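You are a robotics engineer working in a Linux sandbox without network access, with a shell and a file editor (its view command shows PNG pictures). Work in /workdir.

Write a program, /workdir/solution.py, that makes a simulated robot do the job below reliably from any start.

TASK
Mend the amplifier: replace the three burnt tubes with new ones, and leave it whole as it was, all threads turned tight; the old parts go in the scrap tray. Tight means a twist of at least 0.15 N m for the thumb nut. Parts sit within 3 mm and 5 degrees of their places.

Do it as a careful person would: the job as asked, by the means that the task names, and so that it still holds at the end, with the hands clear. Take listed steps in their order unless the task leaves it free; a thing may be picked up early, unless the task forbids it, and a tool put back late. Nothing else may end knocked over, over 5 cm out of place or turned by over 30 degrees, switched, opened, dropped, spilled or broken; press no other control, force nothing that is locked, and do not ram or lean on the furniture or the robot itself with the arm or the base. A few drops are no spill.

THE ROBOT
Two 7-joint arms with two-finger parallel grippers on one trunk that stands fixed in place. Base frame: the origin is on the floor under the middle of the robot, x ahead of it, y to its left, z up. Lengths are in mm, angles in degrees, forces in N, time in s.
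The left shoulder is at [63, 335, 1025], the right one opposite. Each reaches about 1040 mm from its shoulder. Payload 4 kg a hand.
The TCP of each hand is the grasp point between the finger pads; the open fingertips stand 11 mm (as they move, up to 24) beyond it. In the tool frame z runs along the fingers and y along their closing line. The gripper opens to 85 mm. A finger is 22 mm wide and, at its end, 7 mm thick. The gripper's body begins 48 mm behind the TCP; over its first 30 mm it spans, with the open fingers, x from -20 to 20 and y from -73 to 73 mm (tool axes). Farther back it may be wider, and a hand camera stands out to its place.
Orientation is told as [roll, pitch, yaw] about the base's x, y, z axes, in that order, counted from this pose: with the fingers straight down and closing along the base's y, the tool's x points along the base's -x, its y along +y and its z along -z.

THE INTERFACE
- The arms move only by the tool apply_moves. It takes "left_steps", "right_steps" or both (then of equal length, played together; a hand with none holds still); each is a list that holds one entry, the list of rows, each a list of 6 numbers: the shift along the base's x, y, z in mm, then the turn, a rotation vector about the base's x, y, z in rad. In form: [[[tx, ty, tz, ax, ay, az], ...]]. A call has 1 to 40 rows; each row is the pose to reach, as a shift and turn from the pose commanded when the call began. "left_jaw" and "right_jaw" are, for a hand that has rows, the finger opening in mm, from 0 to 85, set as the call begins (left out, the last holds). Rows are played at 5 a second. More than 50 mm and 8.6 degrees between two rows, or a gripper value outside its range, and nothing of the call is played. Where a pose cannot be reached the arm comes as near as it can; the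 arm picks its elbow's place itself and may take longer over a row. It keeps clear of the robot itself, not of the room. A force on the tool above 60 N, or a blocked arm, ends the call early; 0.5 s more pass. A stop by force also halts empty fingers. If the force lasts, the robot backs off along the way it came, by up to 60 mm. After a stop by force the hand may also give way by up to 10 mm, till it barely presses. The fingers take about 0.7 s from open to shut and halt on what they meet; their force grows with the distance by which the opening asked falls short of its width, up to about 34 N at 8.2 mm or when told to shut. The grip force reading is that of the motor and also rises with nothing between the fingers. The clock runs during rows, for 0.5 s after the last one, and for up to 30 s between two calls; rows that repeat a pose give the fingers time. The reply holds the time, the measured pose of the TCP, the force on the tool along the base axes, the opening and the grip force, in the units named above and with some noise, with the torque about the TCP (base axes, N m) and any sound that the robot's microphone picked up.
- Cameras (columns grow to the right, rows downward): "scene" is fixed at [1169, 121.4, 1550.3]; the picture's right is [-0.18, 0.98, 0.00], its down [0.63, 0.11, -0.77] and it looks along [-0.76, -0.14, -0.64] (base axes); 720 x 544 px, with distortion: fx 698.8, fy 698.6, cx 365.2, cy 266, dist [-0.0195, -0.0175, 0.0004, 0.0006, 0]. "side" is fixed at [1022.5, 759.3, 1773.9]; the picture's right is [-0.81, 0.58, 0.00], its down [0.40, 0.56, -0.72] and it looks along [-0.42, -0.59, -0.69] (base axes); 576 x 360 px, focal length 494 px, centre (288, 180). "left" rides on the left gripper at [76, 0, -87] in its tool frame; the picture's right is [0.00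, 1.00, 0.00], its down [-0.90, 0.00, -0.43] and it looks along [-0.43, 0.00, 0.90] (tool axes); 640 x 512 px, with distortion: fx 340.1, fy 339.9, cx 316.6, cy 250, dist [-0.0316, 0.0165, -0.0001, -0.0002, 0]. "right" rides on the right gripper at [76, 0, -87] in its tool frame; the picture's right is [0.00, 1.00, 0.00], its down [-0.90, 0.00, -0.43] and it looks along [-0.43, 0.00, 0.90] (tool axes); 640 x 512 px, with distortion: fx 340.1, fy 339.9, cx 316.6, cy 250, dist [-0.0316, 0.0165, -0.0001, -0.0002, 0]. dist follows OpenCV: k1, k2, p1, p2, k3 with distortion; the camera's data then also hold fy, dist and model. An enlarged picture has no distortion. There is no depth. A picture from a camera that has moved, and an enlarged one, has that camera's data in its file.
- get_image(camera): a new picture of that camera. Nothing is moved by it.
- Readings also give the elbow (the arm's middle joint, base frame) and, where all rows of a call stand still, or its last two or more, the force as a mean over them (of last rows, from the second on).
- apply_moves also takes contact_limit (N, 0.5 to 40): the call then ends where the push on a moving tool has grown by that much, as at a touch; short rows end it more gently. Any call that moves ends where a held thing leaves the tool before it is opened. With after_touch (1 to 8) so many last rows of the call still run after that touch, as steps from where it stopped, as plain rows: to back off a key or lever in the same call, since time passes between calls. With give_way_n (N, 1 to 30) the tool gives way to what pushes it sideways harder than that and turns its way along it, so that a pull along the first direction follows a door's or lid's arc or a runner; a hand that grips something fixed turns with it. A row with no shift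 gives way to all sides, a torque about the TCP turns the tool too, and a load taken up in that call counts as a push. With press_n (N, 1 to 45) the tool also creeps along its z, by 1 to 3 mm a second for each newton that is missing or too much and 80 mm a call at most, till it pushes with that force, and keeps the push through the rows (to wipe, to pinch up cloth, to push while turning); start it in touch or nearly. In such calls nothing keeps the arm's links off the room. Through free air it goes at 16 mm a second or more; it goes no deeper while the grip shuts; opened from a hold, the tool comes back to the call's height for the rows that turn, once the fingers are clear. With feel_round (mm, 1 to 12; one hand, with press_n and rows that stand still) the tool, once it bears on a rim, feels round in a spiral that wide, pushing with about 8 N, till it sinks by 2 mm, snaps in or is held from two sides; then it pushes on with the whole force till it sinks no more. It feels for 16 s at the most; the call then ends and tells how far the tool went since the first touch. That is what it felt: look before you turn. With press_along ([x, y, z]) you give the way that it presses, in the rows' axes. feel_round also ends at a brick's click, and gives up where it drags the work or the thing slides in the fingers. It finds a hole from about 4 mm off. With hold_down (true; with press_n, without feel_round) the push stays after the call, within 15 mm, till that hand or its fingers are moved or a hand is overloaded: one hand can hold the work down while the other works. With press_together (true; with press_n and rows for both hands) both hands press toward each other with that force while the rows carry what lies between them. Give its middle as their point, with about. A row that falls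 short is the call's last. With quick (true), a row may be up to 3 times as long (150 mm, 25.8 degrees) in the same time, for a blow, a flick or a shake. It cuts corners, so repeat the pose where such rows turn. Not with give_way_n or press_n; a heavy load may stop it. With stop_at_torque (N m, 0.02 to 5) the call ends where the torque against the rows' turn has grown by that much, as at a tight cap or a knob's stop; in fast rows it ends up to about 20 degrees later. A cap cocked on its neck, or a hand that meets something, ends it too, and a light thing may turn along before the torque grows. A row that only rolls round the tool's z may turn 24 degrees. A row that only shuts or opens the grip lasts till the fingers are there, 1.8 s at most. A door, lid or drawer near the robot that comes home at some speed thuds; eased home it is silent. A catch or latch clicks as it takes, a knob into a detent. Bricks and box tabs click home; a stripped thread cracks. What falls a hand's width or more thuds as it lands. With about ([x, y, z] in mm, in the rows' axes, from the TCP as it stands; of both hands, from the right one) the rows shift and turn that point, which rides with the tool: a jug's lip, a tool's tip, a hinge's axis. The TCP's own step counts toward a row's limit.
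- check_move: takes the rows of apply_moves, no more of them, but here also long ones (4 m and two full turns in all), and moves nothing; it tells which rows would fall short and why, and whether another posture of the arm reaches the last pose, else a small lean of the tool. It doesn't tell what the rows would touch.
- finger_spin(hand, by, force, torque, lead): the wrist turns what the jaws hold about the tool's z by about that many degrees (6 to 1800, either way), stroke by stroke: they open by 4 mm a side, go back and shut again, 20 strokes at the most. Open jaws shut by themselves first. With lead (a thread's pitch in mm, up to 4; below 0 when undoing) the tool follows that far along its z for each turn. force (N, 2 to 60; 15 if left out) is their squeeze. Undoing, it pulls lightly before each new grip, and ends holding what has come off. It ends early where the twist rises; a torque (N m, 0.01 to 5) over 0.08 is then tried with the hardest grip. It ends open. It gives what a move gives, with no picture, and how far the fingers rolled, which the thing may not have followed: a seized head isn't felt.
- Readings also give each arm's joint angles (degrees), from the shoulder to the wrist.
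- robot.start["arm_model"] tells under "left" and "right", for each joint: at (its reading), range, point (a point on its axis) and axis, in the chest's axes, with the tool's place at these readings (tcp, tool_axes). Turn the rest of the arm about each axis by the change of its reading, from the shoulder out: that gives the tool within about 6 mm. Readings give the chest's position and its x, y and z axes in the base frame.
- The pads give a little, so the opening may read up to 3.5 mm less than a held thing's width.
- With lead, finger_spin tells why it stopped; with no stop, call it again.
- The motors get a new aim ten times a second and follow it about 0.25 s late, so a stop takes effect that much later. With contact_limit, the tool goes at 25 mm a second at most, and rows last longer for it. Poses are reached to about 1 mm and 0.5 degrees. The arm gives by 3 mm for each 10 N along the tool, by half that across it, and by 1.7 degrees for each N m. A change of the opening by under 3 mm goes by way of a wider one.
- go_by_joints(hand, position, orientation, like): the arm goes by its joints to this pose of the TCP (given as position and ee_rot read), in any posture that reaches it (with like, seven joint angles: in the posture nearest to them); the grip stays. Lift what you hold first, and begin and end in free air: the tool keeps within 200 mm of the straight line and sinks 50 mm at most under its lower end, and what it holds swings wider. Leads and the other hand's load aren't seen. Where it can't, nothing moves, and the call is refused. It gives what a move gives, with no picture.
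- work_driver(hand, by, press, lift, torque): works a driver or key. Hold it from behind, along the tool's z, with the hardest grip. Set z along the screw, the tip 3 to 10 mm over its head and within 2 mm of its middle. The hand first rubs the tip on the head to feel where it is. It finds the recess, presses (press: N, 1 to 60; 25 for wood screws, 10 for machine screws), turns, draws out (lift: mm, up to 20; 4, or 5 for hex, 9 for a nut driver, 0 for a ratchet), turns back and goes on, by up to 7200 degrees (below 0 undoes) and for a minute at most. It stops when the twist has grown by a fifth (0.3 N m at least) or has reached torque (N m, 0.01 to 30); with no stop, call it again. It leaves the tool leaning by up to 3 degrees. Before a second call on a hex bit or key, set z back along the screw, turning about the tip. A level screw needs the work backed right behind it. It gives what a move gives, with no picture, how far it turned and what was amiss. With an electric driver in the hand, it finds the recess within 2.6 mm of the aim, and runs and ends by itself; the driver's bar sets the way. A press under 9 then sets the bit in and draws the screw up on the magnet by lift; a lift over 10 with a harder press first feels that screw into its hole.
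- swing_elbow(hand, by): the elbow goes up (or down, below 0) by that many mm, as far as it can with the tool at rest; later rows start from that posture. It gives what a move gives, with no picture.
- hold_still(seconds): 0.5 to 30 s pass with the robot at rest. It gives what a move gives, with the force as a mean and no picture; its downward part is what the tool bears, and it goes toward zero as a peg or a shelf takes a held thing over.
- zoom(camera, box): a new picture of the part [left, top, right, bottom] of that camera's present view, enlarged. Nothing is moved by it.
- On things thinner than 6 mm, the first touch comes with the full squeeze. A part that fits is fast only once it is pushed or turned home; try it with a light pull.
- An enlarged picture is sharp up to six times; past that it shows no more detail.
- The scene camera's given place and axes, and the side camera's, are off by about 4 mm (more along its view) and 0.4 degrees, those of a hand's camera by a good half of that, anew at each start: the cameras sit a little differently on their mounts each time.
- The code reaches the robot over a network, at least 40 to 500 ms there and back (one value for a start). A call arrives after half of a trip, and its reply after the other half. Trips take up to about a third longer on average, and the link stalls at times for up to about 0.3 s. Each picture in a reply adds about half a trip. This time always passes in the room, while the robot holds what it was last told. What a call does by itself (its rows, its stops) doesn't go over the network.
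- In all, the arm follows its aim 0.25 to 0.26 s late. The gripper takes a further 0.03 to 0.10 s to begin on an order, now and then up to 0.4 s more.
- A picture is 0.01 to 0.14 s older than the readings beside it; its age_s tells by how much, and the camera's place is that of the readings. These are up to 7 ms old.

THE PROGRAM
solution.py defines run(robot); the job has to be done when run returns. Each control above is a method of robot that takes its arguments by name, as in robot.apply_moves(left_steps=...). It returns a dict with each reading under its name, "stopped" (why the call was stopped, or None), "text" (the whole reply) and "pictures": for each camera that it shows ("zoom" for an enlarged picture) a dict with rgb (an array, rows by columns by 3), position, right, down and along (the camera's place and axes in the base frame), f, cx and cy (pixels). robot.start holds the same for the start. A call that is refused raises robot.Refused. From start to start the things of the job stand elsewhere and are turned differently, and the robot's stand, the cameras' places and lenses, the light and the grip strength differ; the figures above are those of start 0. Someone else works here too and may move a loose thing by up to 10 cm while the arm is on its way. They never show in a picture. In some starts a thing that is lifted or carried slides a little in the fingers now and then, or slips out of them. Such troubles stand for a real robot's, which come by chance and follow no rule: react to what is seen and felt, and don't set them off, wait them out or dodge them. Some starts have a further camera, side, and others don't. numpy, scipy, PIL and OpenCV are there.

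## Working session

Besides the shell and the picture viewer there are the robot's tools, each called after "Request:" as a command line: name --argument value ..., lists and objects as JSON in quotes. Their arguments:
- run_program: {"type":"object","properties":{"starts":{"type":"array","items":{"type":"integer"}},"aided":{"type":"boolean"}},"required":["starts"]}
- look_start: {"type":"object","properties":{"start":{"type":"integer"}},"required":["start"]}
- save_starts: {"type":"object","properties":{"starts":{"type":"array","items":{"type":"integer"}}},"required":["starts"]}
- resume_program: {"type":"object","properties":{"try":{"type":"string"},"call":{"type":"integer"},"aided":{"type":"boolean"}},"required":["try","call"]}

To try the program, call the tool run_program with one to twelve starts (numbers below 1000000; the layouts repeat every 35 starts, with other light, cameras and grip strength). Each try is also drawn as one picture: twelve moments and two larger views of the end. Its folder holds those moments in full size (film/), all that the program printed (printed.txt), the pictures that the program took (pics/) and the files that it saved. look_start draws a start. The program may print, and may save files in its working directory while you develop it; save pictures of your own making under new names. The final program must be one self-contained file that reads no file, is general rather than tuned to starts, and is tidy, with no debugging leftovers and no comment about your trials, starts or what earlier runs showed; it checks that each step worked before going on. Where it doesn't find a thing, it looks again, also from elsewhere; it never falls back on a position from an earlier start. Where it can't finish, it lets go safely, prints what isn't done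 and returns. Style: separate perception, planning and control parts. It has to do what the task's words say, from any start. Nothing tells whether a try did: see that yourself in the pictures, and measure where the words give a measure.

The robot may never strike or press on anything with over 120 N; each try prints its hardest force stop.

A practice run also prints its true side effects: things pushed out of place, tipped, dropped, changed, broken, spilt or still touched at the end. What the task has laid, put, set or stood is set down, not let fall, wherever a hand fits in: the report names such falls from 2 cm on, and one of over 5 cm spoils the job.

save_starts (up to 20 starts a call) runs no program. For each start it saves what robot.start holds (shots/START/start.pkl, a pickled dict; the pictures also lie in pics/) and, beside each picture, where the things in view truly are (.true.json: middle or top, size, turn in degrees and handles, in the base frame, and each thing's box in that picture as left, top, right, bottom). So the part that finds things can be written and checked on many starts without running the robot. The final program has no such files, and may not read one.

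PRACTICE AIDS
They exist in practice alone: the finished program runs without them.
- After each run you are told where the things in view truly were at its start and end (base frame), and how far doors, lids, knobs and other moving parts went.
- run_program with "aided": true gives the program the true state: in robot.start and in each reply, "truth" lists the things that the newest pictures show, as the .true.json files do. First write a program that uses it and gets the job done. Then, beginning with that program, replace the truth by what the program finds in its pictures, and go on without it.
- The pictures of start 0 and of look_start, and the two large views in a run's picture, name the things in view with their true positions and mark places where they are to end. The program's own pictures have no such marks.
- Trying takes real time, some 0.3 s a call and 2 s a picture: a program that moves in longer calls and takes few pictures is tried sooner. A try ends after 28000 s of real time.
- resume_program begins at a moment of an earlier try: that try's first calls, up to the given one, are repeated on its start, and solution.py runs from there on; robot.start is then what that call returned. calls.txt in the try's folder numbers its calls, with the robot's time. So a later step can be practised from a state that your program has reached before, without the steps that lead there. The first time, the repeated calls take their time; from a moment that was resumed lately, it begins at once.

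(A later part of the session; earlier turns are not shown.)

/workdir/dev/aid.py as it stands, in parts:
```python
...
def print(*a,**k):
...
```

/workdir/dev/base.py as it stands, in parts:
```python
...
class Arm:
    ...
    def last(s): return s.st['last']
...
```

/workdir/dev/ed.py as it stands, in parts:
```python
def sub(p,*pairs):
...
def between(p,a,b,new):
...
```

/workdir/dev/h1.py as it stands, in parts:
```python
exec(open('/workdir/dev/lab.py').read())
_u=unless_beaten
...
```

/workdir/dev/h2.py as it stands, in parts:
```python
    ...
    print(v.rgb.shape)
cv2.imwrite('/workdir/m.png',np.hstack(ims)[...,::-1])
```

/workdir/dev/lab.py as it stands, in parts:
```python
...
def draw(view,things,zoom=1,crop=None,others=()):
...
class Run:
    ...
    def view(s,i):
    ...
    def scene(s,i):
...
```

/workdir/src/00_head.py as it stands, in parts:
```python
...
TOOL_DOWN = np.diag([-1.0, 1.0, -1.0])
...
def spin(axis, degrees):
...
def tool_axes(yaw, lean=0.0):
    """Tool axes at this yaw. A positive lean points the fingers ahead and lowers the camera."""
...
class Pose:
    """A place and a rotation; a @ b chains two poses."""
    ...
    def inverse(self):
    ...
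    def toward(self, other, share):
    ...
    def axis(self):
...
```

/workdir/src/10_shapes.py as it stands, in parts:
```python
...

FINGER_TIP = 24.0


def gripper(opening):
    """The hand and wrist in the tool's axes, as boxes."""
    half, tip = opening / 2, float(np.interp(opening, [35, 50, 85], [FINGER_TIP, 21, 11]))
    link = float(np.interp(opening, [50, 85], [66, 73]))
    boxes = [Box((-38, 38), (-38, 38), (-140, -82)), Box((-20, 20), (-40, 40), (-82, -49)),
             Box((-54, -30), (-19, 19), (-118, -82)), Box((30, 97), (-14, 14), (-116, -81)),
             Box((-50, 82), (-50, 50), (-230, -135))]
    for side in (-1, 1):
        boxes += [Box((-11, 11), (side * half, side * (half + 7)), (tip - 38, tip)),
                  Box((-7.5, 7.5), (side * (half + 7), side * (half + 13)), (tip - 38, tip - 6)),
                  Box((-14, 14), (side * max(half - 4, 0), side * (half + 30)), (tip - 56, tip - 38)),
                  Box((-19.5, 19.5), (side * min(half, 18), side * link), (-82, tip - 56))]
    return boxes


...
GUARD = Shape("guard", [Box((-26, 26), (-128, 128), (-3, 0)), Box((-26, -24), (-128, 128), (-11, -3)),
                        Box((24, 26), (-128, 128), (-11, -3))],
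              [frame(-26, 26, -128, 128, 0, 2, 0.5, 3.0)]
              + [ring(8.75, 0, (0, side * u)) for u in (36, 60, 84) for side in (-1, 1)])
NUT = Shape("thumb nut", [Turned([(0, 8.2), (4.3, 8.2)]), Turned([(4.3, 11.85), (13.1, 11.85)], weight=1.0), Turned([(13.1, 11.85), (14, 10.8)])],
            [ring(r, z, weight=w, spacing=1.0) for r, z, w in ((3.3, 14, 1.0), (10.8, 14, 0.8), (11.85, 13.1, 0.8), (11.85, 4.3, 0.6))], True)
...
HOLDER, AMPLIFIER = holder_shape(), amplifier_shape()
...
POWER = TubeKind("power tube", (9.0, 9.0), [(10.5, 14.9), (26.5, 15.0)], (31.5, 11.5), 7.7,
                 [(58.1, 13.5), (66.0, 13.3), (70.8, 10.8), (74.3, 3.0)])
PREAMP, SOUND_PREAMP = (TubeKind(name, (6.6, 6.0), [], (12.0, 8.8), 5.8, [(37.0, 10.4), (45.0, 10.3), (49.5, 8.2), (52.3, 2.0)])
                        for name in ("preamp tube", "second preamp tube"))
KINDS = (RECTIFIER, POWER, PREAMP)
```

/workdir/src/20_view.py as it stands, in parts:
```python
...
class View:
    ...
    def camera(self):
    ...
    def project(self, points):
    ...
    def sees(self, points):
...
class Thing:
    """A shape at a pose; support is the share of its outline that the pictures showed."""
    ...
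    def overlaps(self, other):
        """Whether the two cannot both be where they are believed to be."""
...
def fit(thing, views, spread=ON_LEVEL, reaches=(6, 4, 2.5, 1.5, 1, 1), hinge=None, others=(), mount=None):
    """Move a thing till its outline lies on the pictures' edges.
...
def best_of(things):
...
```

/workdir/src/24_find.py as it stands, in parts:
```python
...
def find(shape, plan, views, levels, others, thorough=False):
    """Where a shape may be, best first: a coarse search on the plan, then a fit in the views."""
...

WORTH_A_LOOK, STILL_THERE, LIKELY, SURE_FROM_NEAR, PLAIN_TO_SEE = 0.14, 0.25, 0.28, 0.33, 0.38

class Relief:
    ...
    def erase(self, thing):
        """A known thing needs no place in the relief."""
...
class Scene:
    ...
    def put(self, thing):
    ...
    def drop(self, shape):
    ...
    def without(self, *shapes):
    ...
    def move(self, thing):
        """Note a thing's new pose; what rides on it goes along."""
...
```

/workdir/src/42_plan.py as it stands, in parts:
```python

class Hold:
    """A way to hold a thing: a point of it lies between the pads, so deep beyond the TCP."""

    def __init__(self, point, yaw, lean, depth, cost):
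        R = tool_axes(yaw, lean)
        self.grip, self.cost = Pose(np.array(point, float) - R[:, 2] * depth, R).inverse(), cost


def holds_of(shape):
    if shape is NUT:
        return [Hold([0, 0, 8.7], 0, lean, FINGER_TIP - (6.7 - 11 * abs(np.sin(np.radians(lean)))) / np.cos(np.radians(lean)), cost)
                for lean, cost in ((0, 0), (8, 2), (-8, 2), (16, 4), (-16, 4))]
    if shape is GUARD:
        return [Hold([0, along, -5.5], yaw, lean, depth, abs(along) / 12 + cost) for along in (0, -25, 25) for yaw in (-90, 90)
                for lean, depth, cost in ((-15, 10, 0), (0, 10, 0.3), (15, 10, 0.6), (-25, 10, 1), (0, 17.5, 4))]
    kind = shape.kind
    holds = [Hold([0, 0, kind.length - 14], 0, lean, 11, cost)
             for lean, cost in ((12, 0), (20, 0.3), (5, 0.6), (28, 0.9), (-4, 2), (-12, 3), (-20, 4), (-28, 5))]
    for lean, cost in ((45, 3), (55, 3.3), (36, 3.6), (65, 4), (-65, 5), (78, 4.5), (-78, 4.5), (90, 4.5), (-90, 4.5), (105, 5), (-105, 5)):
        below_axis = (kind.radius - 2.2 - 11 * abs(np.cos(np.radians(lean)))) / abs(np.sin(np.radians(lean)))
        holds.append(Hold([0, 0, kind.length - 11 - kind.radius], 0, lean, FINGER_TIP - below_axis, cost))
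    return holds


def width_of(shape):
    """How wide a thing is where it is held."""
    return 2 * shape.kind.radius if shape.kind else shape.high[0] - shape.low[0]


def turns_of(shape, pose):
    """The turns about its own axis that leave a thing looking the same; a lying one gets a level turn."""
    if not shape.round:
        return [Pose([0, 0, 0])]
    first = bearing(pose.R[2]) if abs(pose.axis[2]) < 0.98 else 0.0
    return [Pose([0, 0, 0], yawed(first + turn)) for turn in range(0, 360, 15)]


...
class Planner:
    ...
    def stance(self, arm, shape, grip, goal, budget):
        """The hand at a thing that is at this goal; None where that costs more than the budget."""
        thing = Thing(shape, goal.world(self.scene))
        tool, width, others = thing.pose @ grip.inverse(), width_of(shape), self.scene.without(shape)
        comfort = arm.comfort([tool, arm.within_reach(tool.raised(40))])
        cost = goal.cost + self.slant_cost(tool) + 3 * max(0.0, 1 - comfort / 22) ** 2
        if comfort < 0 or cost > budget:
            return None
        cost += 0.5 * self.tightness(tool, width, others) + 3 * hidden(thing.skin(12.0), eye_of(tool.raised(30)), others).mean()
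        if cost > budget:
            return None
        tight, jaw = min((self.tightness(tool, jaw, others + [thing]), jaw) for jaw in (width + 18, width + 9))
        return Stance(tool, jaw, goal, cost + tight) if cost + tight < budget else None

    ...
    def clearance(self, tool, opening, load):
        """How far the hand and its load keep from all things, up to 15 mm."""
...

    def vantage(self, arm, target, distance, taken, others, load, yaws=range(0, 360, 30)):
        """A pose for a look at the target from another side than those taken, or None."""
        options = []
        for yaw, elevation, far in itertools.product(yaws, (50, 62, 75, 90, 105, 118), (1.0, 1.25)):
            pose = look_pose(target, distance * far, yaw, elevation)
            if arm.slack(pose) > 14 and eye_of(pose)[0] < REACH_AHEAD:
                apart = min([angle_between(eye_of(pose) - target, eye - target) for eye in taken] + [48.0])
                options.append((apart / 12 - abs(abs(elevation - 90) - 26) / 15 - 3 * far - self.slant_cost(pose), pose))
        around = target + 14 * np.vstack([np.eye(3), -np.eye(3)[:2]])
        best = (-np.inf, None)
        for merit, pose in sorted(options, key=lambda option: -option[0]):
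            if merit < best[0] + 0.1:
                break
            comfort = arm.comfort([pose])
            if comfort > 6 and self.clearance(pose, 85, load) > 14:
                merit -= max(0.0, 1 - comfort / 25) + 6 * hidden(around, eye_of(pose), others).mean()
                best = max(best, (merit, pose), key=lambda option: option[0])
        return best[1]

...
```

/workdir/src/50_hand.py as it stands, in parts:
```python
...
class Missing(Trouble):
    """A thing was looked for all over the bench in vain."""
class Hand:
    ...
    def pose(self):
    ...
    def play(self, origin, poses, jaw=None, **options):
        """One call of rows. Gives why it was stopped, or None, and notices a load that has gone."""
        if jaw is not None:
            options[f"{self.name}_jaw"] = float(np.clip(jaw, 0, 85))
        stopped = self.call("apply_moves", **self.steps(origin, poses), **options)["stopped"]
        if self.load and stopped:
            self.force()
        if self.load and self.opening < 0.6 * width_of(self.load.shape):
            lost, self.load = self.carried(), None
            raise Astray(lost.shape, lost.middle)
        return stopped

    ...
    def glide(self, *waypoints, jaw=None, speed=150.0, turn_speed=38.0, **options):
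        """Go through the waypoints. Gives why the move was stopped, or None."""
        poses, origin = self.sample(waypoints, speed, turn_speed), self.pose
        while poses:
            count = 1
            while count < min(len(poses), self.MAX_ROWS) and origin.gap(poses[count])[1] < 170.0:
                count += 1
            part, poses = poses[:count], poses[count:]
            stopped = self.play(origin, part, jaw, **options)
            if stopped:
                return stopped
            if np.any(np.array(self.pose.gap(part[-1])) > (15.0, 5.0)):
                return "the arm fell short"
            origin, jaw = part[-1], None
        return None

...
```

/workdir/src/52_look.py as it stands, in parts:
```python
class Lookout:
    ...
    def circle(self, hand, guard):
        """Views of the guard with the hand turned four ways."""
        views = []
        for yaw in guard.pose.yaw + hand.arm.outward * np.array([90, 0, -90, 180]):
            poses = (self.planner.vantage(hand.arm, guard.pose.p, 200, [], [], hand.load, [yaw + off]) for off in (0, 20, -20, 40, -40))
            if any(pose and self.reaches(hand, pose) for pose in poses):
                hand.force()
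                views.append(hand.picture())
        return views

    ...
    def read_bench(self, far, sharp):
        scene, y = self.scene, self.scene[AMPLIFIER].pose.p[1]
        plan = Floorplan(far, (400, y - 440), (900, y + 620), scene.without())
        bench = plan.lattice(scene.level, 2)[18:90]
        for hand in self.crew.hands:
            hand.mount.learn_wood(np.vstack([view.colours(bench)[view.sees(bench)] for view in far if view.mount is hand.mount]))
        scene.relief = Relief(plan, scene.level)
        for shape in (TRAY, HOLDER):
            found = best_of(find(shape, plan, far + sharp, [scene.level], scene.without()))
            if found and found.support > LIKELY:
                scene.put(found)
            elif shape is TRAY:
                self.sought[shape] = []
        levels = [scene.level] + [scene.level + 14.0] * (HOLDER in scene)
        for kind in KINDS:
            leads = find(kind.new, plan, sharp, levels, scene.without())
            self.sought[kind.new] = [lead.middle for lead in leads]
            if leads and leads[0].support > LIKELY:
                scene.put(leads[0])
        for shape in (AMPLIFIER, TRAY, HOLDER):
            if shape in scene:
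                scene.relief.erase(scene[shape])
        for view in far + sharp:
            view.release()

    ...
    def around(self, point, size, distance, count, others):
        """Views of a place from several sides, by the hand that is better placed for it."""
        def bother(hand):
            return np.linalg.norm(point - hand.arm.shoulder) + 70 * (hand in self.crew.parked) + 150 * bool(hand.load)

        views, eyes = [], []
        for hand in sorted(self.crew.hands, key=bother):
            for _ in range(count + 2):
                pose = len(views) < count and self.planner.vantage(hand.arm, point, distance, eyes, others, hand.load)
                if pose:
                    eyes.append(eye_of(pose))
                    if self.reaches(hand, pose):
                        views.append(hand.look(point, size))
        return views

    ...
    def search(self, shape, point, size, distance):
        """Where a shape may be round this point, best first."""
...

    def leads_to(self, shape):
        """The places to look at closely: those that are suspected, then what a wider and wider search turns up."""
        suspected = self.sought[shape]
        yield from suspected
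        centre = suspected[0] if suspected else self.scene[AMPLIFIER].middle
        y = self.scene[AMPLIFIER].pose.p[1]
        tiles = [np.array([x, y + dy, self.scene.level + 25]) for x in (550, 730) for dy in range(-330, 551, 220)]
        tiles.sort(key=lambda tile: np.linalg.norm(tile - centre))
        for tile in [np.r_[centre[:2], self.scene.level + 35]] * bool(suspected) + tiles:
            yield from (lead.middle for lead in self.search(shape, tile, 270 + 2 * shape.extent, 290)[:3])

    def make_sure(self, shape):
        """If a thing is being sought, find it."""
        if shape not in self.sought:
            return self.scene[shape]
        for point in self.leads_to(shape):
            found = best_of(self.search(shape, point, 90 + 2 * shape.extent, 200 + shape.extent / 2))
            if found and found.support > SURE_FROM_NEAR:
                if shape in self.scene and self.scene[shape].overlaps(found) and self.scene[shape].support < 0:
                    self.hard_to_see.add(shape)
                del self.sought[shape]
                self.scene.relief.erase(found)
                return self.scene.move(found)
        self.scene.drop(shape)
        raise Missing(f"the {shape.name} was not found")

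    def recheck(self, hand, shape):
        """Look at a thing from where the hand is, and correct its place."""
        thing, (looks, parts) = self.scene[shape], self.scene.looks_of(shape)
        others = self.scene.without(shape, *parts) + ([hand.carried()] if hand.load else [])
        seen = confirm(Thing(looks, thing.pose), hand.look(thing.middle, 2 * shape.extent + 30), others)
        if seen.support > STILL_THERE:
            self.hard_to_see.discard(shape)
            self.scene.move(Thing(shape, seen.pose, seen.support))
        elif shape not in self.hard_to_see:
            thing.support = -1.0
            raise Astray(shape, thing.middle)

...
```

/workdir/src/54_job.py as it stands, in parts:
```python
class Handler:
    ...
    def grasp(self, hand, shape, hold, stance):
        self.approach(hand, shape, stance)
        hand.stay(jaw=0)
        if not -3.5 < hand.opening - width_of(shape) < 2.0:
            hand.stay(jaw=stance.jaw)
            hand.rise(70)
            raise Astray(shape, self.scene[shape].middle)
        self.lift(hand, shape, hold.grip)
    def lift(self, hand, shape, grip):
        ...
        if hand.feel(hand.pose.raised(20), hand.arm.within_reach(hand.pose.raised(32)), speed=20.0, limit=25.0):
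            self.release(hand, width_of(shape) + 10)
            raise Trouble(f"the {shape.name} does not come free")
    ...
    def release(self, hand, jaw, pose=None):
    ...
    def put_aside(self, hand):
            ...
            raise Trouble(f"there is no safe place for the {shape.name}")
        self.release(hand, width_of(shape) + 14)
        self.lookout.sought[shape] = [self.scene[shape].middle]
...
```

```bash
cd /workdir; cat > /tmp/v.py <<'EOF'
exec(open('/workdir/dev/lab.py').read())
r=Run('018_start46'); ims=[]
for i,p in enumerate(r.L[:54]):
    v=r.view(i); P=np.array([594,168,822.])
    if v.sees(P[None])[0]:
        uv,dep=v.project(P); h=int(v.f[0]*75/dep)
        if h>70:
            im=cv2.resize(cv2.getRectSubPix((255*(v.rgb/255.)**0.7).astype(np.uint8),(2*h,2*h),tuple(map(float,uv))),(320,320)); cv2.putText(im,str(i),(5,20),0,0.7,(0,255,0),2); ims.append(im)
print(len(ims)); ims=ims[-12:]
while len(ims)%4: ims.append(ims[0]*0)
cv2.imwrite('/workdir/m.png',np.vstack([np.hstack(ims[i:i+4]) for i in range(0,len(ims),4)])[...,::-1])
EOF
python /tmp/v.py
```

```text
17
```

View /workdir/m.png

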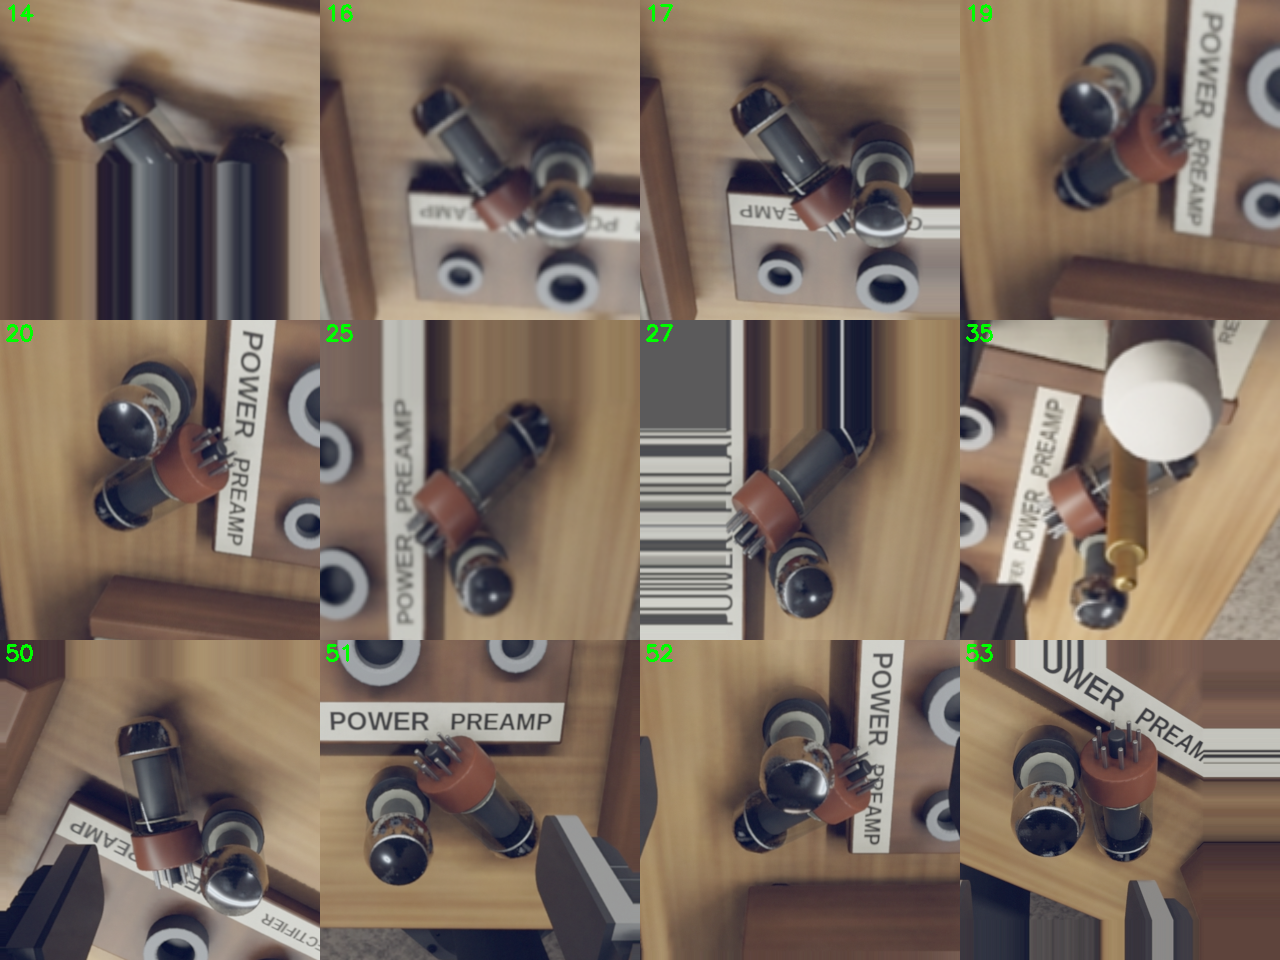

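```bash
cd /workdir; cat > /tmp/e.py <<'EOF'
exec(open('/workdir/dev/ed.py').read())
sub('src/10_shapes.py',
 ('''FINGER_TIP = 24.0


def gripper(opening):
    """The hand and wrist in the tool's axes, as boxes."""
    half, tip = opening / 2, float(np.interp(opening, [35, 50, 85], [FINGER_TIP, 21, 11]))
''','''FINGER_TIP, WIDEST = 24.0, 85.0


def finger_tip(opening):
    """How far the fingers stand beyond the TCP."""
    return float(np.interp(opening, [35, 50, WIDEST], [FINGER_TIP, 21, 11]))


def gripper(opening):
    """The hand and wrist in the tool's axes, as boxes."""
    half, tip = opening / 2, finger_tip(opening)
'''),("[50, 85], [66, 73]","[50, WIDEST], [66, 73]"))
between('src/42_plan.py','class Hold:','def turns_of','''class Hold:
    """A way to hold a thing: a point of it lies between the pads, so deep beyond the TCP. R is the tool in its axes."""

    def __init__(self, point, R, depth, cost):
        self.grip, self.cost = Pose(np.array(point, float) - R[:, 2] * depth, R).inverse(), cost


def holds_of(shape):
    if shape is NUT:
        return [Hold([0, 0, 8.7], tool_axes(0, lean), FINGER_TIP - (6.7 - 11 * abs(np.sin(np.radians(lean)))) / np.cos(np.radians(lean)), cost)
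                for lean, cost in ((0, 0), (8, 2), (-8, 2), (16, 4), (-16, 4))]
    if shape is GUARD:
        return [Hold([0, along, -5.5], tool_axes(yaw, lean), depth, abs(along) / 12 + cost) for along in (0, -25, 25) for yaw in (-90, 90)
                for lean, depth, cost in ((-15, 10, 0), (0, 10, 0.3), (15, 10, 0.6), (-25, 10, 1), (0, 17.5, 4))]
    kind = shape.kind
    by_top = [Hold([0, 0, kind.length - 14], tool_axes(0, lean), 11, cost)
              for lean, cost in ((12, 0), (20, 0.3), (5, 0.6), (28, 0.9), (-4, 2), (-12, 3), (-20, 4), (-28, 5))]
    by_side = []
    for lean, cost in ((45, 3), (55, 3.3), (36, 3.6), (65, 4), (-65, 5), (78, 4.5), (-78, 4.5), (90, 4.5), (-90, 4.5), (105, 5), (-105, 5)):
        below_axis = (kind.radius - 2.2 - 11 * abs(np.cos(np.radians(lean)))) / abs(np.sin(np.radians(lean)))
        by_side.append(Hold([0, 0, kind.length - 11 - kind.radius], tool_axes(0, lean), FINGER_TIP - below_axis, cost))
    by_ends = [Hold(shape.middle, spin([1, 0, 0], turn) @ TOOL_DOWN, finger_tip(kind.length) - kind.radius + 2.5, 12) for turn in (-90, 90)]
    return by_top + by_side + by_ends


def width_of(shape, grip=None):
    """How wide a thing is between the pads."""
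    if not shape.kind:
        return shape.high[0] - shape.low[0]
    return shape.kind.length if grip and abs(grip.axis[1]) > 0.9 else 2 * shape.kind.radius


''')
sub('src/42_plan.py',
 ("width_of(shape), self.scene.without(shape)","width_of(shape, grip), self.scene.without(shape)"),
 ("for jaw in (width + 18, width + 9))","for jaw in np.minimum([width + 18, width + 9], WIDEST))"),
 ("def vantage(self, arm, target, distance, taken, others, load, yaws","def vantage(self, arm, opening, load, target, distance, taken, others, yaws"),
 ("self.clearance(pose, 85, load)","self.clearance(pose, opening, load)"))
sub('src/50_hand.py',
 ("np.clip(jaw, 0, 85)","np.clip(jaw, 0, WIDEST)"),
 ('''                return "the arm fell short"
''','''                self.play(part[-1], [part[-1].toward(self.pose, share) for share in np.linspace(0, 1, 24)])
                return "the arm fell short"
'''))
sub('src/52_look.py',
 ("self.planner.vantage(hand.arm, guard.pose.p, 200, [], [], hand.load, [yaw + off]) for off in (0, 20, -20, 40, -40))",
  "self.planner.vantage(hand.arm, hand.opening, None, guard.pose.p, 200, [], [], [yaw + off])\n                     for off in (0, 20, -20, 40, -40))"),
 ("self.planner.vantage(hand.arm, point, distance, eyes, others, hand.load)","self.planner.vantage(hand.arm, hand.opening, hand.load, point, distance, eyes, others)"),
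 ('''        for kind in KINDS:
            leads = find(kind.new, plan, sharp, levels, scene.without())
            self.sought[kind.new] = [lead.middle for lead in leads]
            if leads and leads[0].support > LIKELY:
                scene.put(leads[0])
''','''        for thorough, kind in itertools.product((False, True), KINDS):
            if kind.new not in scene:
                leads = [lead for lead in find(kind.new, plan, sharp, levels, scene.without(), thorough) if lead.support > LIKELY]
                self.sought[kind.new] = [lead.middle for lead in leads]
                if leads:
                    scene.put(leads[0])
'''))
between('src/52_look.py','    def leads_to','    def recheck','''    def leads_to(self, shape):
        """The places to look at closely: the suspected ones, then what a wider and wider search turns up, faint leads last."""
        suspected, faint = self.sought[shape], []
        yield from suspected
        centre = suspected[0] if suspected else self.scene[HOLDER if shape.kind and HOLDER in self.scene else AMPLIFIER].middle
        y = self.scene[AMPLIFIER].pose.p[1]
        tiles = [np.array([x, y + dy, self.scene.level + 25]) for x in (550, 730) for dy in range(-330, 551, 220)]
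        tiles.sort(key=lambda tile: np.linalg.norm(tile - centre))
        for tile in [np.r_[centre[:2], self.scene.level + 35]] + tiles:
            leads = self.search(shape, tile, 270 + 2 * shape.extent, 290)[:3]
            faint += [lead for lead in leads if lead.support <= LIKELY]
            yield from (lead.middle for lead in leads if lead.support > LIKELY)
        yield from (lead.middle for lead in sorted(faint, key=lambda lead: -lead.support)[:8])

    def make_sure(self, shape):
        """If a thing is being sought, find it. A weak likeness counts only after the whole bench was searched."""
        if shape not in self.sought:
            return self.scene[shape]
        best = Thing(shape, Pose([0, 0, 0]))
        for point in self.leads_to(shape):
            best = best_of([best, *self.search(shape, point, 90 + 2 * shape.extent, 200 + shape.extent / 2)])
            if best.support > SURE_FROM_NEAR:
                break
        if best.support < LAST_RESORT:
            self.scene.drop(shape)
            raise Missing(f"the {shape.name} was not found")
        if shape in self.scene and self.scene[shape].overlaps(best) and self.scene[shape].support < 0:
            self.hard_to_see.add(shape)
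        del self.sought[shape]
        self.scene.relief.erase(best)
        return self.scene.move(best)

''')
sub('src/24_find.py',("WORTH_A_LOOK, STILL_THERE, LIKELY, SURE_FROM_NEAR, PLAIN_TO_SEE = 0.14, 0.25, 0.28, 0.33, 0.38","WORTH_A_LOOK, STILL_THERE, LIKELY, LAST_RESORT, PLAIN_TO_SEE, SURE_FROM_NEAR = 0.14, 0.25, 0.28, 0.32, 0.38, 0.40"))
sub('src/54_job.py',
 ("hand.opening - width_of(shape) < 2.0","hand.opening - width_of(shape, hold.grip) < 2.0"),
 ("self.release(hand, width_of(shape) + 10)","self.release(hand, hand.opening + 10)"),
 ("self.release(hand, width_of(shape) + 14)","self.release(hand, hand.opening + 14)"))
EOF
python /tmp/e.py; ./build.sh dev; grep -h " find#" runs/018*/log.txt | grep -v "find#2[0-9] " | grep -v burnt | sed 's/.*find#[0-9]* [0-9]*s //' | cut -c1-130 | awk '{print}' | sed 's/<[a-z ]*//' | sort | cut -c1-120 | head -60
```

```text
2243 solution.py
amplifier [ 634.  -143.4  879.9] tilt0 b6.2 s0.45 ERR[-0.5  0.7 -0.1] tilt0>
new power tube [455.3  86.6 813.7] tilt95 b-150.9 s0.51 ERR[ 0.3 -0.4 -0.3] tilt96>
new power tube [534.5 276.8 838.1] tilt0 b-0.0 s0.67 ERR[ 0.5 -0.2  1.1] tilt0>
new power tube [592.4 206.5 837.6] tilt0 b0.0 s0.63 ERR[ 0.4 -0.5  0.6] tilt0>
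new power tube [608.3 434.6 837.5] tilt0 b-0.0 s0.64 ERR[-0.7 -0.4  0.5] tilt0>
new power tube [640.  425.  815.8] tilt92 b-149.8 s0.51 ERR[ 1.  -0.   1.8] tilt93>
new power tube [656.  229.9 911.9] tilt97 b15.3 s0.39 ERR[-3.  76.9 60.9] tilt0> <new power tube [657.  153.5 851.
new power tube [658.3 153.4 851.6] tilt0 b0.0 s0.60 ERR[-0.7  0.4  0.6] tilt0>
new power tube [685.6 126.1 852.5] tilt0 b-0.0 s0.65 ERR[-0.4  0.1  1.5] tilt0>
new power tube [697.5 254.  837.2] tilt0 b-0.0 s0.69 ERR[-0.5 -0.   0.2] tilt0>
new power tube [730.1 267.4 815.3] tilt92 b-27.0 s0.51 ERR[ 0.1 -0.6  1.3] tilt93>
new power tube [791.8 302.  838.7] tilt0 b0.0 s0.53 ERR[-0.2 -0.   1.7] tilt0>
new power tube [799.8 195.4 837.6] tilt0 b-0.0 s0.70 ERR[0.8 0.4 0.6] tilt0>
new preamp tube [441.3 290.3 814.7] tilt71 b179.9 s0.21 ERR[-89.7 -16.7 -11.3] tilt0> <new preamp tube [441.2 261
new preamp tube [527.3 306.5 826.3] tilt0 b-0.0 s0.20 ERR[-3.7 -0.5  0.3] tilt0> <new preamp tube [546.5 250.7 81
new preamp tube [530.  306.5 826.7] tilt0 b-0.0 s0.57 ERR[-1.  -0.5  0.7] tilt0>
new preamp tube [563.   68.3 811. ] tilt91 b-169.0 s0.48 ERR[-0.   0.3  1. ] tilt90> <new preamp tube [631.8 117.
new preamp tube [573.6 418.2 815.1] tilt107 b90.3 s0.30 ERR[ 42.6 111.2 -10.9] tilt0> <new preamp tube [572.5 371
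new preamp tube [585.6 114.  811.4] tilt91 b-112.1 s0.35 ERR[-1.4  1.   0.4] tilt90> <new preamp tube [619.  178.
new preamp tube [615.5 314.6 840.3] tilt0 b0.0 s0.15 ERR[84.5  7.6 14.3] tilt0> <new preamp tube [696.8 351.  814
new preamp tube [617.1 328.  876.3] tilt0 b-0.0 s0.25 ERR[86.1 21.  50.3] tilt0> <new preamp tube [547.7 239.  86
new preamp tube [621.7 386.5 840.3] tilt0 b0.0 s0.33 ERR[90.7 79.5 14.3] tilt0> <new preamp tube [538.6 307.7 815
new preamp tube [626.9 198.7 828. ] tilt0 b-0.0 s0.52 ERR[-0.1 -0.3  2. ] tilt0>
new preamp tube [629.7 225.  826.2] tilt0 b0.0 s0.57 ERR[-0.3  0.   0.2] tilt0>
new preamp tube [630.7 236.4 826.2] tilt0 b0.0 s0.58 ERR[0.7 0.4 0.2] tilt0>
new preamp tube [635.3 312.2 934.8] tilt0 b-0.0 s0.25 ERR[104.3   5.2 108.8] tilt0> <new preamp tube [620.1 262.6
new preamp tube [679.7 391.5 827.4] tilt0 b-0.0 s0.61 ERR[ 0.7 -0.5  1.4] tilt0>
new preamp tube [715.3 177.2 826. ] tilt0 b0.0 s0.59 ERR[ 0.3 -0.8 -0. ] tilt0>
new preamp tube [723.  239.7 826.7] tilt0 b-0.0 s0.56 ERR[ 1.  -0.3  0.7] tilt0>
new preamp tube [793.6 205.9 827.5] tilt0 b-0.0 s0.57 ERR[-0.4 -0.1  1.5] tilt0>
new preamp tube [835.2 457.2 814.7] tilt74 b0.4 s0.15 ERR[248.2 344.2   3.7] tilt90> <new preamp tube [831.8 422.
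new rectifier tube [ 733.4 -152.5  913. ] tilt91 b-0.9 s0.25 ERR[ 183.4 -359.5   97. ] tilt92> <new rectifier 
new rectifier tube [ 783.7 -167.9  821.3] tilt75 b-0.2 s0.18 ERR[ 233.7 -374.9    5.3] tilt92>
new rectifier tube [ 817.3 -199.4  818.1] tilt96 b179.9 s0.25 ERR[ 267.3 -406.4    2.1] tilt92>
new rectifier tube [ 821.1 -122.7  866.2] tilt96 b-0.3 s0.28 ERR[ 271.1 -329.7   50.2] tilt92> <new rectifier 
new rectifier tube [ 831.5 -133.5  820.1] tilt75 b0.1 s0.27 ERR[ 281.5 -340.5    4.1] tilt92> <new rectifier t
new rectifier tube [ 836.3 -196.5  816.5] tilt74 b-0.1 s0.37 ERR[ 286.3 -403.5    0.5] tilt92> <new rectifier 
new rectifier tube [551.7 116.1 840. ] tilt0 b0.0 s0.60 ERR[-0.3  0.1  1. ] tilt0>
new rectifier tube [560.  143.8 815.3] tilt90 b177.7 s0.44 ERR[-0.  -0.2  0.3] tilt92> <new rectifier tube [48
new rectifier tube [640.  469.1 815.8] tilt91 b-149.4 s0.44 ERR[-1.  -0.9 -0.2] tilt92>
new rectifier tube [643.1 326.8 840.9] tilt0 b-0.0 s0.49 ERR[0.1 0.8 1.9] tilt0> <new rectifier tube [621.3 25
new rectifier tube [647.6 345.9 840.2] tilt0 b-0.0 s0.63 ERR[-0.4 -0.1  1.2] tilt0>
new rectifier tube [686.9 282.6 852.9] tilt0 b-0.0 s0.64 ERR[ 0.9  0.6 -0.1] tilt0>
new rectifier tube [698.3 196.7 816.9] tilt91 b-178.8 s0.48 ERR[ 0.3 -0.3  0.9] tilt92>
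new rectifier tube [700.9 323.8 815.4] tilt92 b15.0 s0.45 ERR[-1.1 -0.2 -0.6] tilt92> <new rectifier tube [791
new rectifier tube [740.1 -77.  839. ] tilt0 b0.0 s0.64 ERR[0.1 0.  0. ] tilt0>
new rectifier tube [752.1 111.3 840. ] tilt0 b-0.0 s0.61 ERR[0.1 0.3 1. ] tilt0>
new rectifier tube [791.1 -32.4 823.1] tilt113 b-90.5 s0.28 ERR[ 241.1 -239.4    7.1] tilt92> <new rectifier t
new rectifier tube [803.3 -97.6 916.9] tilt95 b179.4 s0.20 ERR[ 253.3 -304.6  100.9] tilt92> <new rectifier tu
new rectifier tube [841.  -64.7 821.9] tilt69 b89.1 s0.21 ERR[ 291.  -271.7    5.9] tilt92> <new rectifier tub
```

```bash
cd /workdir; grep -n "find#\|TROUBLE\|confirm.*new" runs/018_start66/log.txt | grep -v burnt | cut -c1-330 | head -24; echo; grep -n "find#\|TROUBLE\|confirm.*new" runs/018_start54/log.txt | grep -v burnt | cut -c1-330 | head -24; echo;  grep -n "find#\|TROUBLE\|confirm.*new" runs/018_start44/log.txt | grep "preamp" | grep -v burnt | cut -c1-330 | head -24
```

```text
5:115  find#28 2s scrap tray <scrap tray [ 604.5 -195.5  815. ] tilt0 b-4.4 s0.48 >
6:115  find#28 9s tube holder <tube holder [604.  314.5 813.3] tilt0 b-0.2 s0.75 ERR[-1.  -0.5  0.3] tilt0>
7:115  find#28 9s new rectifier tube <new rectifier tube [701.3 324.  815.5] tilt91 b15.3 s0.43 ERR[-0.7  0.  -0.5] tilt92>
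8:115  find#28 1s new power tube <new power tube [608.1 434.5 837.6] tilt0 b0.0 s0.55 ERR[-0.9 -0.5  0.6] tilt0>
9:115  find#28 1s new preamp tube <new preamp tube [530.2 306.6 826.6] tilt0 b0.0 s0.53 ERR[-0.8 -0.4  0.6] tilt0>
70:654  find#53 1s new power tube <new power tube [608.3 434.6 837.5] tilt0 b-0.0 s0.64 ERR[-0.7 -0.4  0.5] tilt0>
73:665  confirm#53 <new power tube [608.6 434.7 837.6] tilt0 b-0.0 s0.64 ERR[-0.4 -0.3  0.6] tilt0> moved [0.3 0.1 0. ]
84:744  find#61 8s new preamp tube <new preamp tube [527.3 306.5 826.3] tilt0 b-0.0 s0.20 ERR[-3.7 -0.5  0.3] tilt0> <new preamp tube [546.5 250.7 815.5] tilt72 b179.8 s0.15 ERR[ 15.5 -56.3 -10.5] tilt0>
85:770  find#64 13s new preamp tube <new preamp tube [635.3 312.2 934.8] tilt0 b-0.0 s0.25 ERR[104.3   5.2 108.8] tilt0> <new preamp tube [620.1 262.6 840.3] tilt0 b0.0 s0.25 ERR[ 89.1 -44.4  14.3] tilt0> <new preamp tube [435.  226.8 815. ] tilt99 b-179.7 s0.23 ERR[-96.  -80.2 -11. ] tilt0>
86:799  find#67 7s new preamp tube <new preamp tube [615.5 314.6 840.3] tilt0 b0.0 s0.15 ERR[84.5  7.6 14.3] tilt0> <new preamp tube [696.8 351.  814.8] tilt108 b-73.7 s0.15 ERR[165.8  44.  -11.2] tilt0> <new preamp tube [562.9 253.7 814.9] tilt106 b0.0 s0.15 ERR[ 31.9 -53.3 -11.1] tilt0>
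87:820  find#70 9s new preamp tube <new preamp tube [617.1 328.  876.3] tilt0 b-0.0 s0.25 ERR[86.1 21.  50.3] tilt0> <new preamp tube [547.7 239.  860.4] tilt98 b179.9 s0.24 ERR[ 16.7 -68.   34.4] tilt0> <new preamp tube [580.3 313.8 826.8] tilt88 b1.4 s0.23 ERR[49.3  6.8  0.8] tilt0>
88:850  find#73 10s new preamp tube <new preamp tube [441.3 290.3 814.7] tilt71 b179.9 s0.21 ERR[-89.7 -16.7 -11.3] tilt0> <new preamp tube [441.2 261.7 816. ] tilt73 b-179.8 s0.21 ERR[-89.8 -45.3 -10. ] tilt0> <new preamp tube [441.4 191.3 816. ] tilt73 b-179.5 s0.19 ERR[ -89.6 -115.7  -10. ] tilt0>
89:873  find#76 12s new preamp tube <new preamp tube [621.7 386.5 840.3] tilt0 b0.0 s0.33 ERR[90.7 79.5 14.3] tilt0> <new preamp tube [538.6 307.7 815. ] tilt104 b179.9 s0.32 ERR[  7.6   0.7 -11. ] tilt0> <new preamp tube [538.4 242.5 815.1] tilt104 b179.9 s0.28 ERR[  7.4 -64.5 -10.9] tilt0>
90:904  find#79 7s new preamp tube <new preamp tube [573.6 418.2 815.1] tilt107 b90.3 s0.30 ERR[ 42.6 111.2 -10.9] tilt0> <new preamp tube [572.5 371.7 824.9] tilt94 b0.1 s0.21 ERR[41.5 64.7 -1.1] tilt0>
91:931  find#82 1s new preamp tube <new preamp tube [530.  306.5 826.7] tilt0 b-0.0 s0.57 ERR[-1.  -0.5  0.7] tilt0>
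94:936  confirm#82 <new preamp tube [530.1 306.3 826.7] tilt0 b-0.0 s0.52 ERR[-0.9 -0.7  0.7] tilt0> moved [ 0.  -0.2  0. ]
105:1016  find#90 9s new rectifier tube <new rectifier tube [700.9 323.8 815.4] tilt92 b15.0 s0.45 ERR[-1.1 -0.2 -0.6] tilt92> <new rectifier tube [791.2 358.5 815.8] tilt93 b-1.6 s0.19 ERR[89.2 34.5 -0.2] tilt92> <new rectifier tube [776.1 263.5 815.7] tilt95 b-2.0 s0.18 ERR[ 74.1 -60.5  -0.3] tilt92>
110:1035  confirm#90 <new rectifier tube [700.8 324.  815.4] tilt92 b15.0 s0.39 ERR[-1.2 -0.  -0.6] tilt92> moved [-0.1  0.2  0. ]
116:1084  find#95 10s new rectifier tube <new rectifier tube [640.  469.1 815.8] tilt91 b-149.4 s0.44 ERR[-1.  -0.9 -0.2] tilt92>
119:1104  confirm#95 <new rectifier tube [639.7 469.  815.8] tilt91 b-149.5 s0.40 ERR[-1.3 -1.  -0.2] tilt92> moved [-0.2 -0.2  0. ]

5:129  find#28 2s scrap tray <scrap tray [ 716.7 -331.8  816. ] tilt0 b1.9 s0.45 >
6:129  find#28 11s tube holder <tube holder [678.5 216.  813.4] tilt0 b15.5 s0.64 ERR[-0.5 -0.   0.4] tilt0>
7:129  find#28 2s new rectifier tube <new rectifier tube [647.6 346.3 840. ] tilt0 b0.0 s0.56 ERR[-0.4  0.3  1. ] tilt0>
8:129  find#28 1s new power tube <new power tube [658.5 153.5 852.1] tilt0 b-0.0 s0.57 ERR[-0.5  0.5  1.1] tilt0>
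9:129  find#28 1s new preamp tube <new preamp tube [794.  206.  826.9] tilt0 b0.0 s0.51 ERR[0.  0.  0.9] tilt0>
70:695  find#53 11s new power tube <new power tube [656.  229.9 911.9] tilt97 b15.3 s0.39 ERR[-3.  76.9 60.9] tilt0> <new power tube [657.  153.5 851.2] tilt0 b-0.0 s0.31 ERR[-2.   0.5  0.2] tilt0> <new power tube [635.8  92.9 913.6] tilt91 b86.7 s0.18 ERR[-23.2 -60.1  62.6] tilt0>
73:718  confirm#53 <new power tube [654.8 223.5 911.9] tilt97 b15.6 s0.10 ERR[-4.2 70.5 60.9] tilt0> moved [-1.1 -6.6  0. ]
74:718 TROUBLE Astray the new power tube is not where it should be ['carry', 'grasp', 'approach', 'recheck']
75:733  find#57 1s new power tube <new power tube [658.3 153.4 851.6] tilt0 b0.0 s0.60 ERR[-0.7  0.4  0.6] tilt0>
78:740  confirm#57 <new power tube [658.3 153.1 851.6] tilt0 b0.0 s0.61 ERR[-0.7  0.1  0.6] tilt0> moved [-0.1 -0.3  0. ]
89:818  find#65 1s new rectifier tube <new rectifier tube [647.6 345.9 840.2] tilt0 b-0.0 s0.63 ERR[-0.4 -0.1  1.2] tilt0>
92:831  confirm#65 <new rectifier tube [647.6 345.7 840.2] tilt0 b-0.0 s0.58 ERR[-0.4 -0.3  1.2] tilt0> moved [ 0.  -0.2 -0. ]
103:911  find#73 1s new preamp tube <new preamp tube [793.6 205.9 827.5] tilt0 b-0.0 s0.57 ERR[-0.4 -0.1  1.5] tilt0>
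106:922  confirm#73 <new preamp tube [793.3 205.7 827.5] tilt0 b-0.0 s0.52 ERR[-0.7 -0.3  1.5] tilt0> moved [-0.3 -0.2  0. ]

9:114  find#28 6s new preamp tube <new preamp tube [820.5 430.9 811.5] tilt93 b88.9 s0.19 ERR[233.5 317.9   0.5] tilt90> <new preamp tube [584.3 115.  811. ] tilt91 b-107.1 s0.18 ERR[-2.7  2.   0. ] tilt90> <new preamp tube [834.2 271.6 810.3] tilt96 b-87.3 s0.17 ERR[247.2 158.6  -0.7] tilt90>
99:805  find#70 8s new preamp tube <new preamp tube [835.2 457.2 814.7] tilt74 b0.4 s0.15 ERR[248.2 344.2   3.7] tilt90> <new preamp tube [831.8 422.9 812.1] tilt76 b0.6 s0.15 ERR[244.8 309.9   1.1] tilt90>
100:831  find#73 10s new preamp tube <new preamp tube [585.6 114.  811.4] tilt91 b-112.1 s0.35 ERR[-1.4  1.   0.4] tilt90> <new preamp tube [619.  178.5 861.4] tilt91 b4.1 s0.21 ERR[32.  65.5 50.4] tilt90> <new preamp tube [630.1  98.1 825.3] tilt87 b8.8 s0.15 ERR[ 43.1 -14.9  14.3] tilt90>
103:859  confirm#73 <new preamp tube [586.3 113.3 811.4] tilt91 b-115.1 s0.47 ERR[-0.7  0.3  0.4] tilt90> moved [ 2.  -1.2  0. ]
```

```bash
cd /workdir; cat > /tmp/v.py <<'EOF'
exec(open('/workdir/dev/lab.py').read())
rows=[]
for d,n,shape,P in (('018_start66',61,PREAMP.new,[531,307,800]),('018_start54',53,POWER.new,[659,153,814]),('018_start44',73,PREAMP.new,None)):
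    r=Run(d); ims=[]
    for i in range(n-3,n):
        v=r.view(i); T=Thing(shape,Pose(P)) if P else r.scene(73)[shape]
        oth=r.scene(i).without(shape)
        print(d,i,v.pic['hand'],v.opening,v.camera.p,v.pic.get('age_s'), fit(T,[v],(0.5,0.5,0.5,0,0,0),(1.5,1,0.8),others=oth).support, fit(T,[v],(5,5,5,0,0,0),(4,2.5,1.5,1,0.8),others=oth).pose.p-T.pose.p)
        ims.append(cv2.resize(draw(v,[T],others=oth),(560,448)))
    rows.append(np.hstack(ims))
cv2.imwrite('/workdir/m.png',np.vstack(rows)[...,::-1])
EOF
python /tmp/v.py
```

```text
018_start66 58 left 44.7 [ 447.6   257.   1012.73] 0.034 0.42640300530240993 [-1.64 -0.85  3.  ]
018_start66 59 left 44.7 [ 627.76  309.09 1010.95] 0.021 0.4657977443308623 [-0.18 -0.47  1.92]
018_start66 60 left 44.7 [ 528.55  403.06 1013.34] 0.05 0.45636474877492833 [-0.69  0.02  2.03]
018_start54 50 left 85.4 [ 571.56  100.3  1039.56] 0.054 0.5212862072133464 [-0.85  0.39  2.02]
018_start54 51 left 85.4 [ 759.65  154.19 1039.86] 0.054 0.5288294380893139 [-0.21  0.58  1.85]
018_start54 52 left 85.4 [ 658.66  255.21 1038.36] 0.03 0.5549516509920742 [-0.63  0.64  1.24]
018_start44 70 left 46.5 [ 478.35   52.92 1041.92] 0.034 0.3548368952053835 [ 0.33  0.16 -0.36]
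018_start44 71 left 46.5 [ 706.85  115.17 1043.3 ] 0.02 0.33698443241450654 [ 0.92 -0.62  0.77]
018_start44 72 left 46.5 [ 584.75  237.21 1042.62] 0.046 0.3370387889381421 [0.71 0.46 1.55]
```

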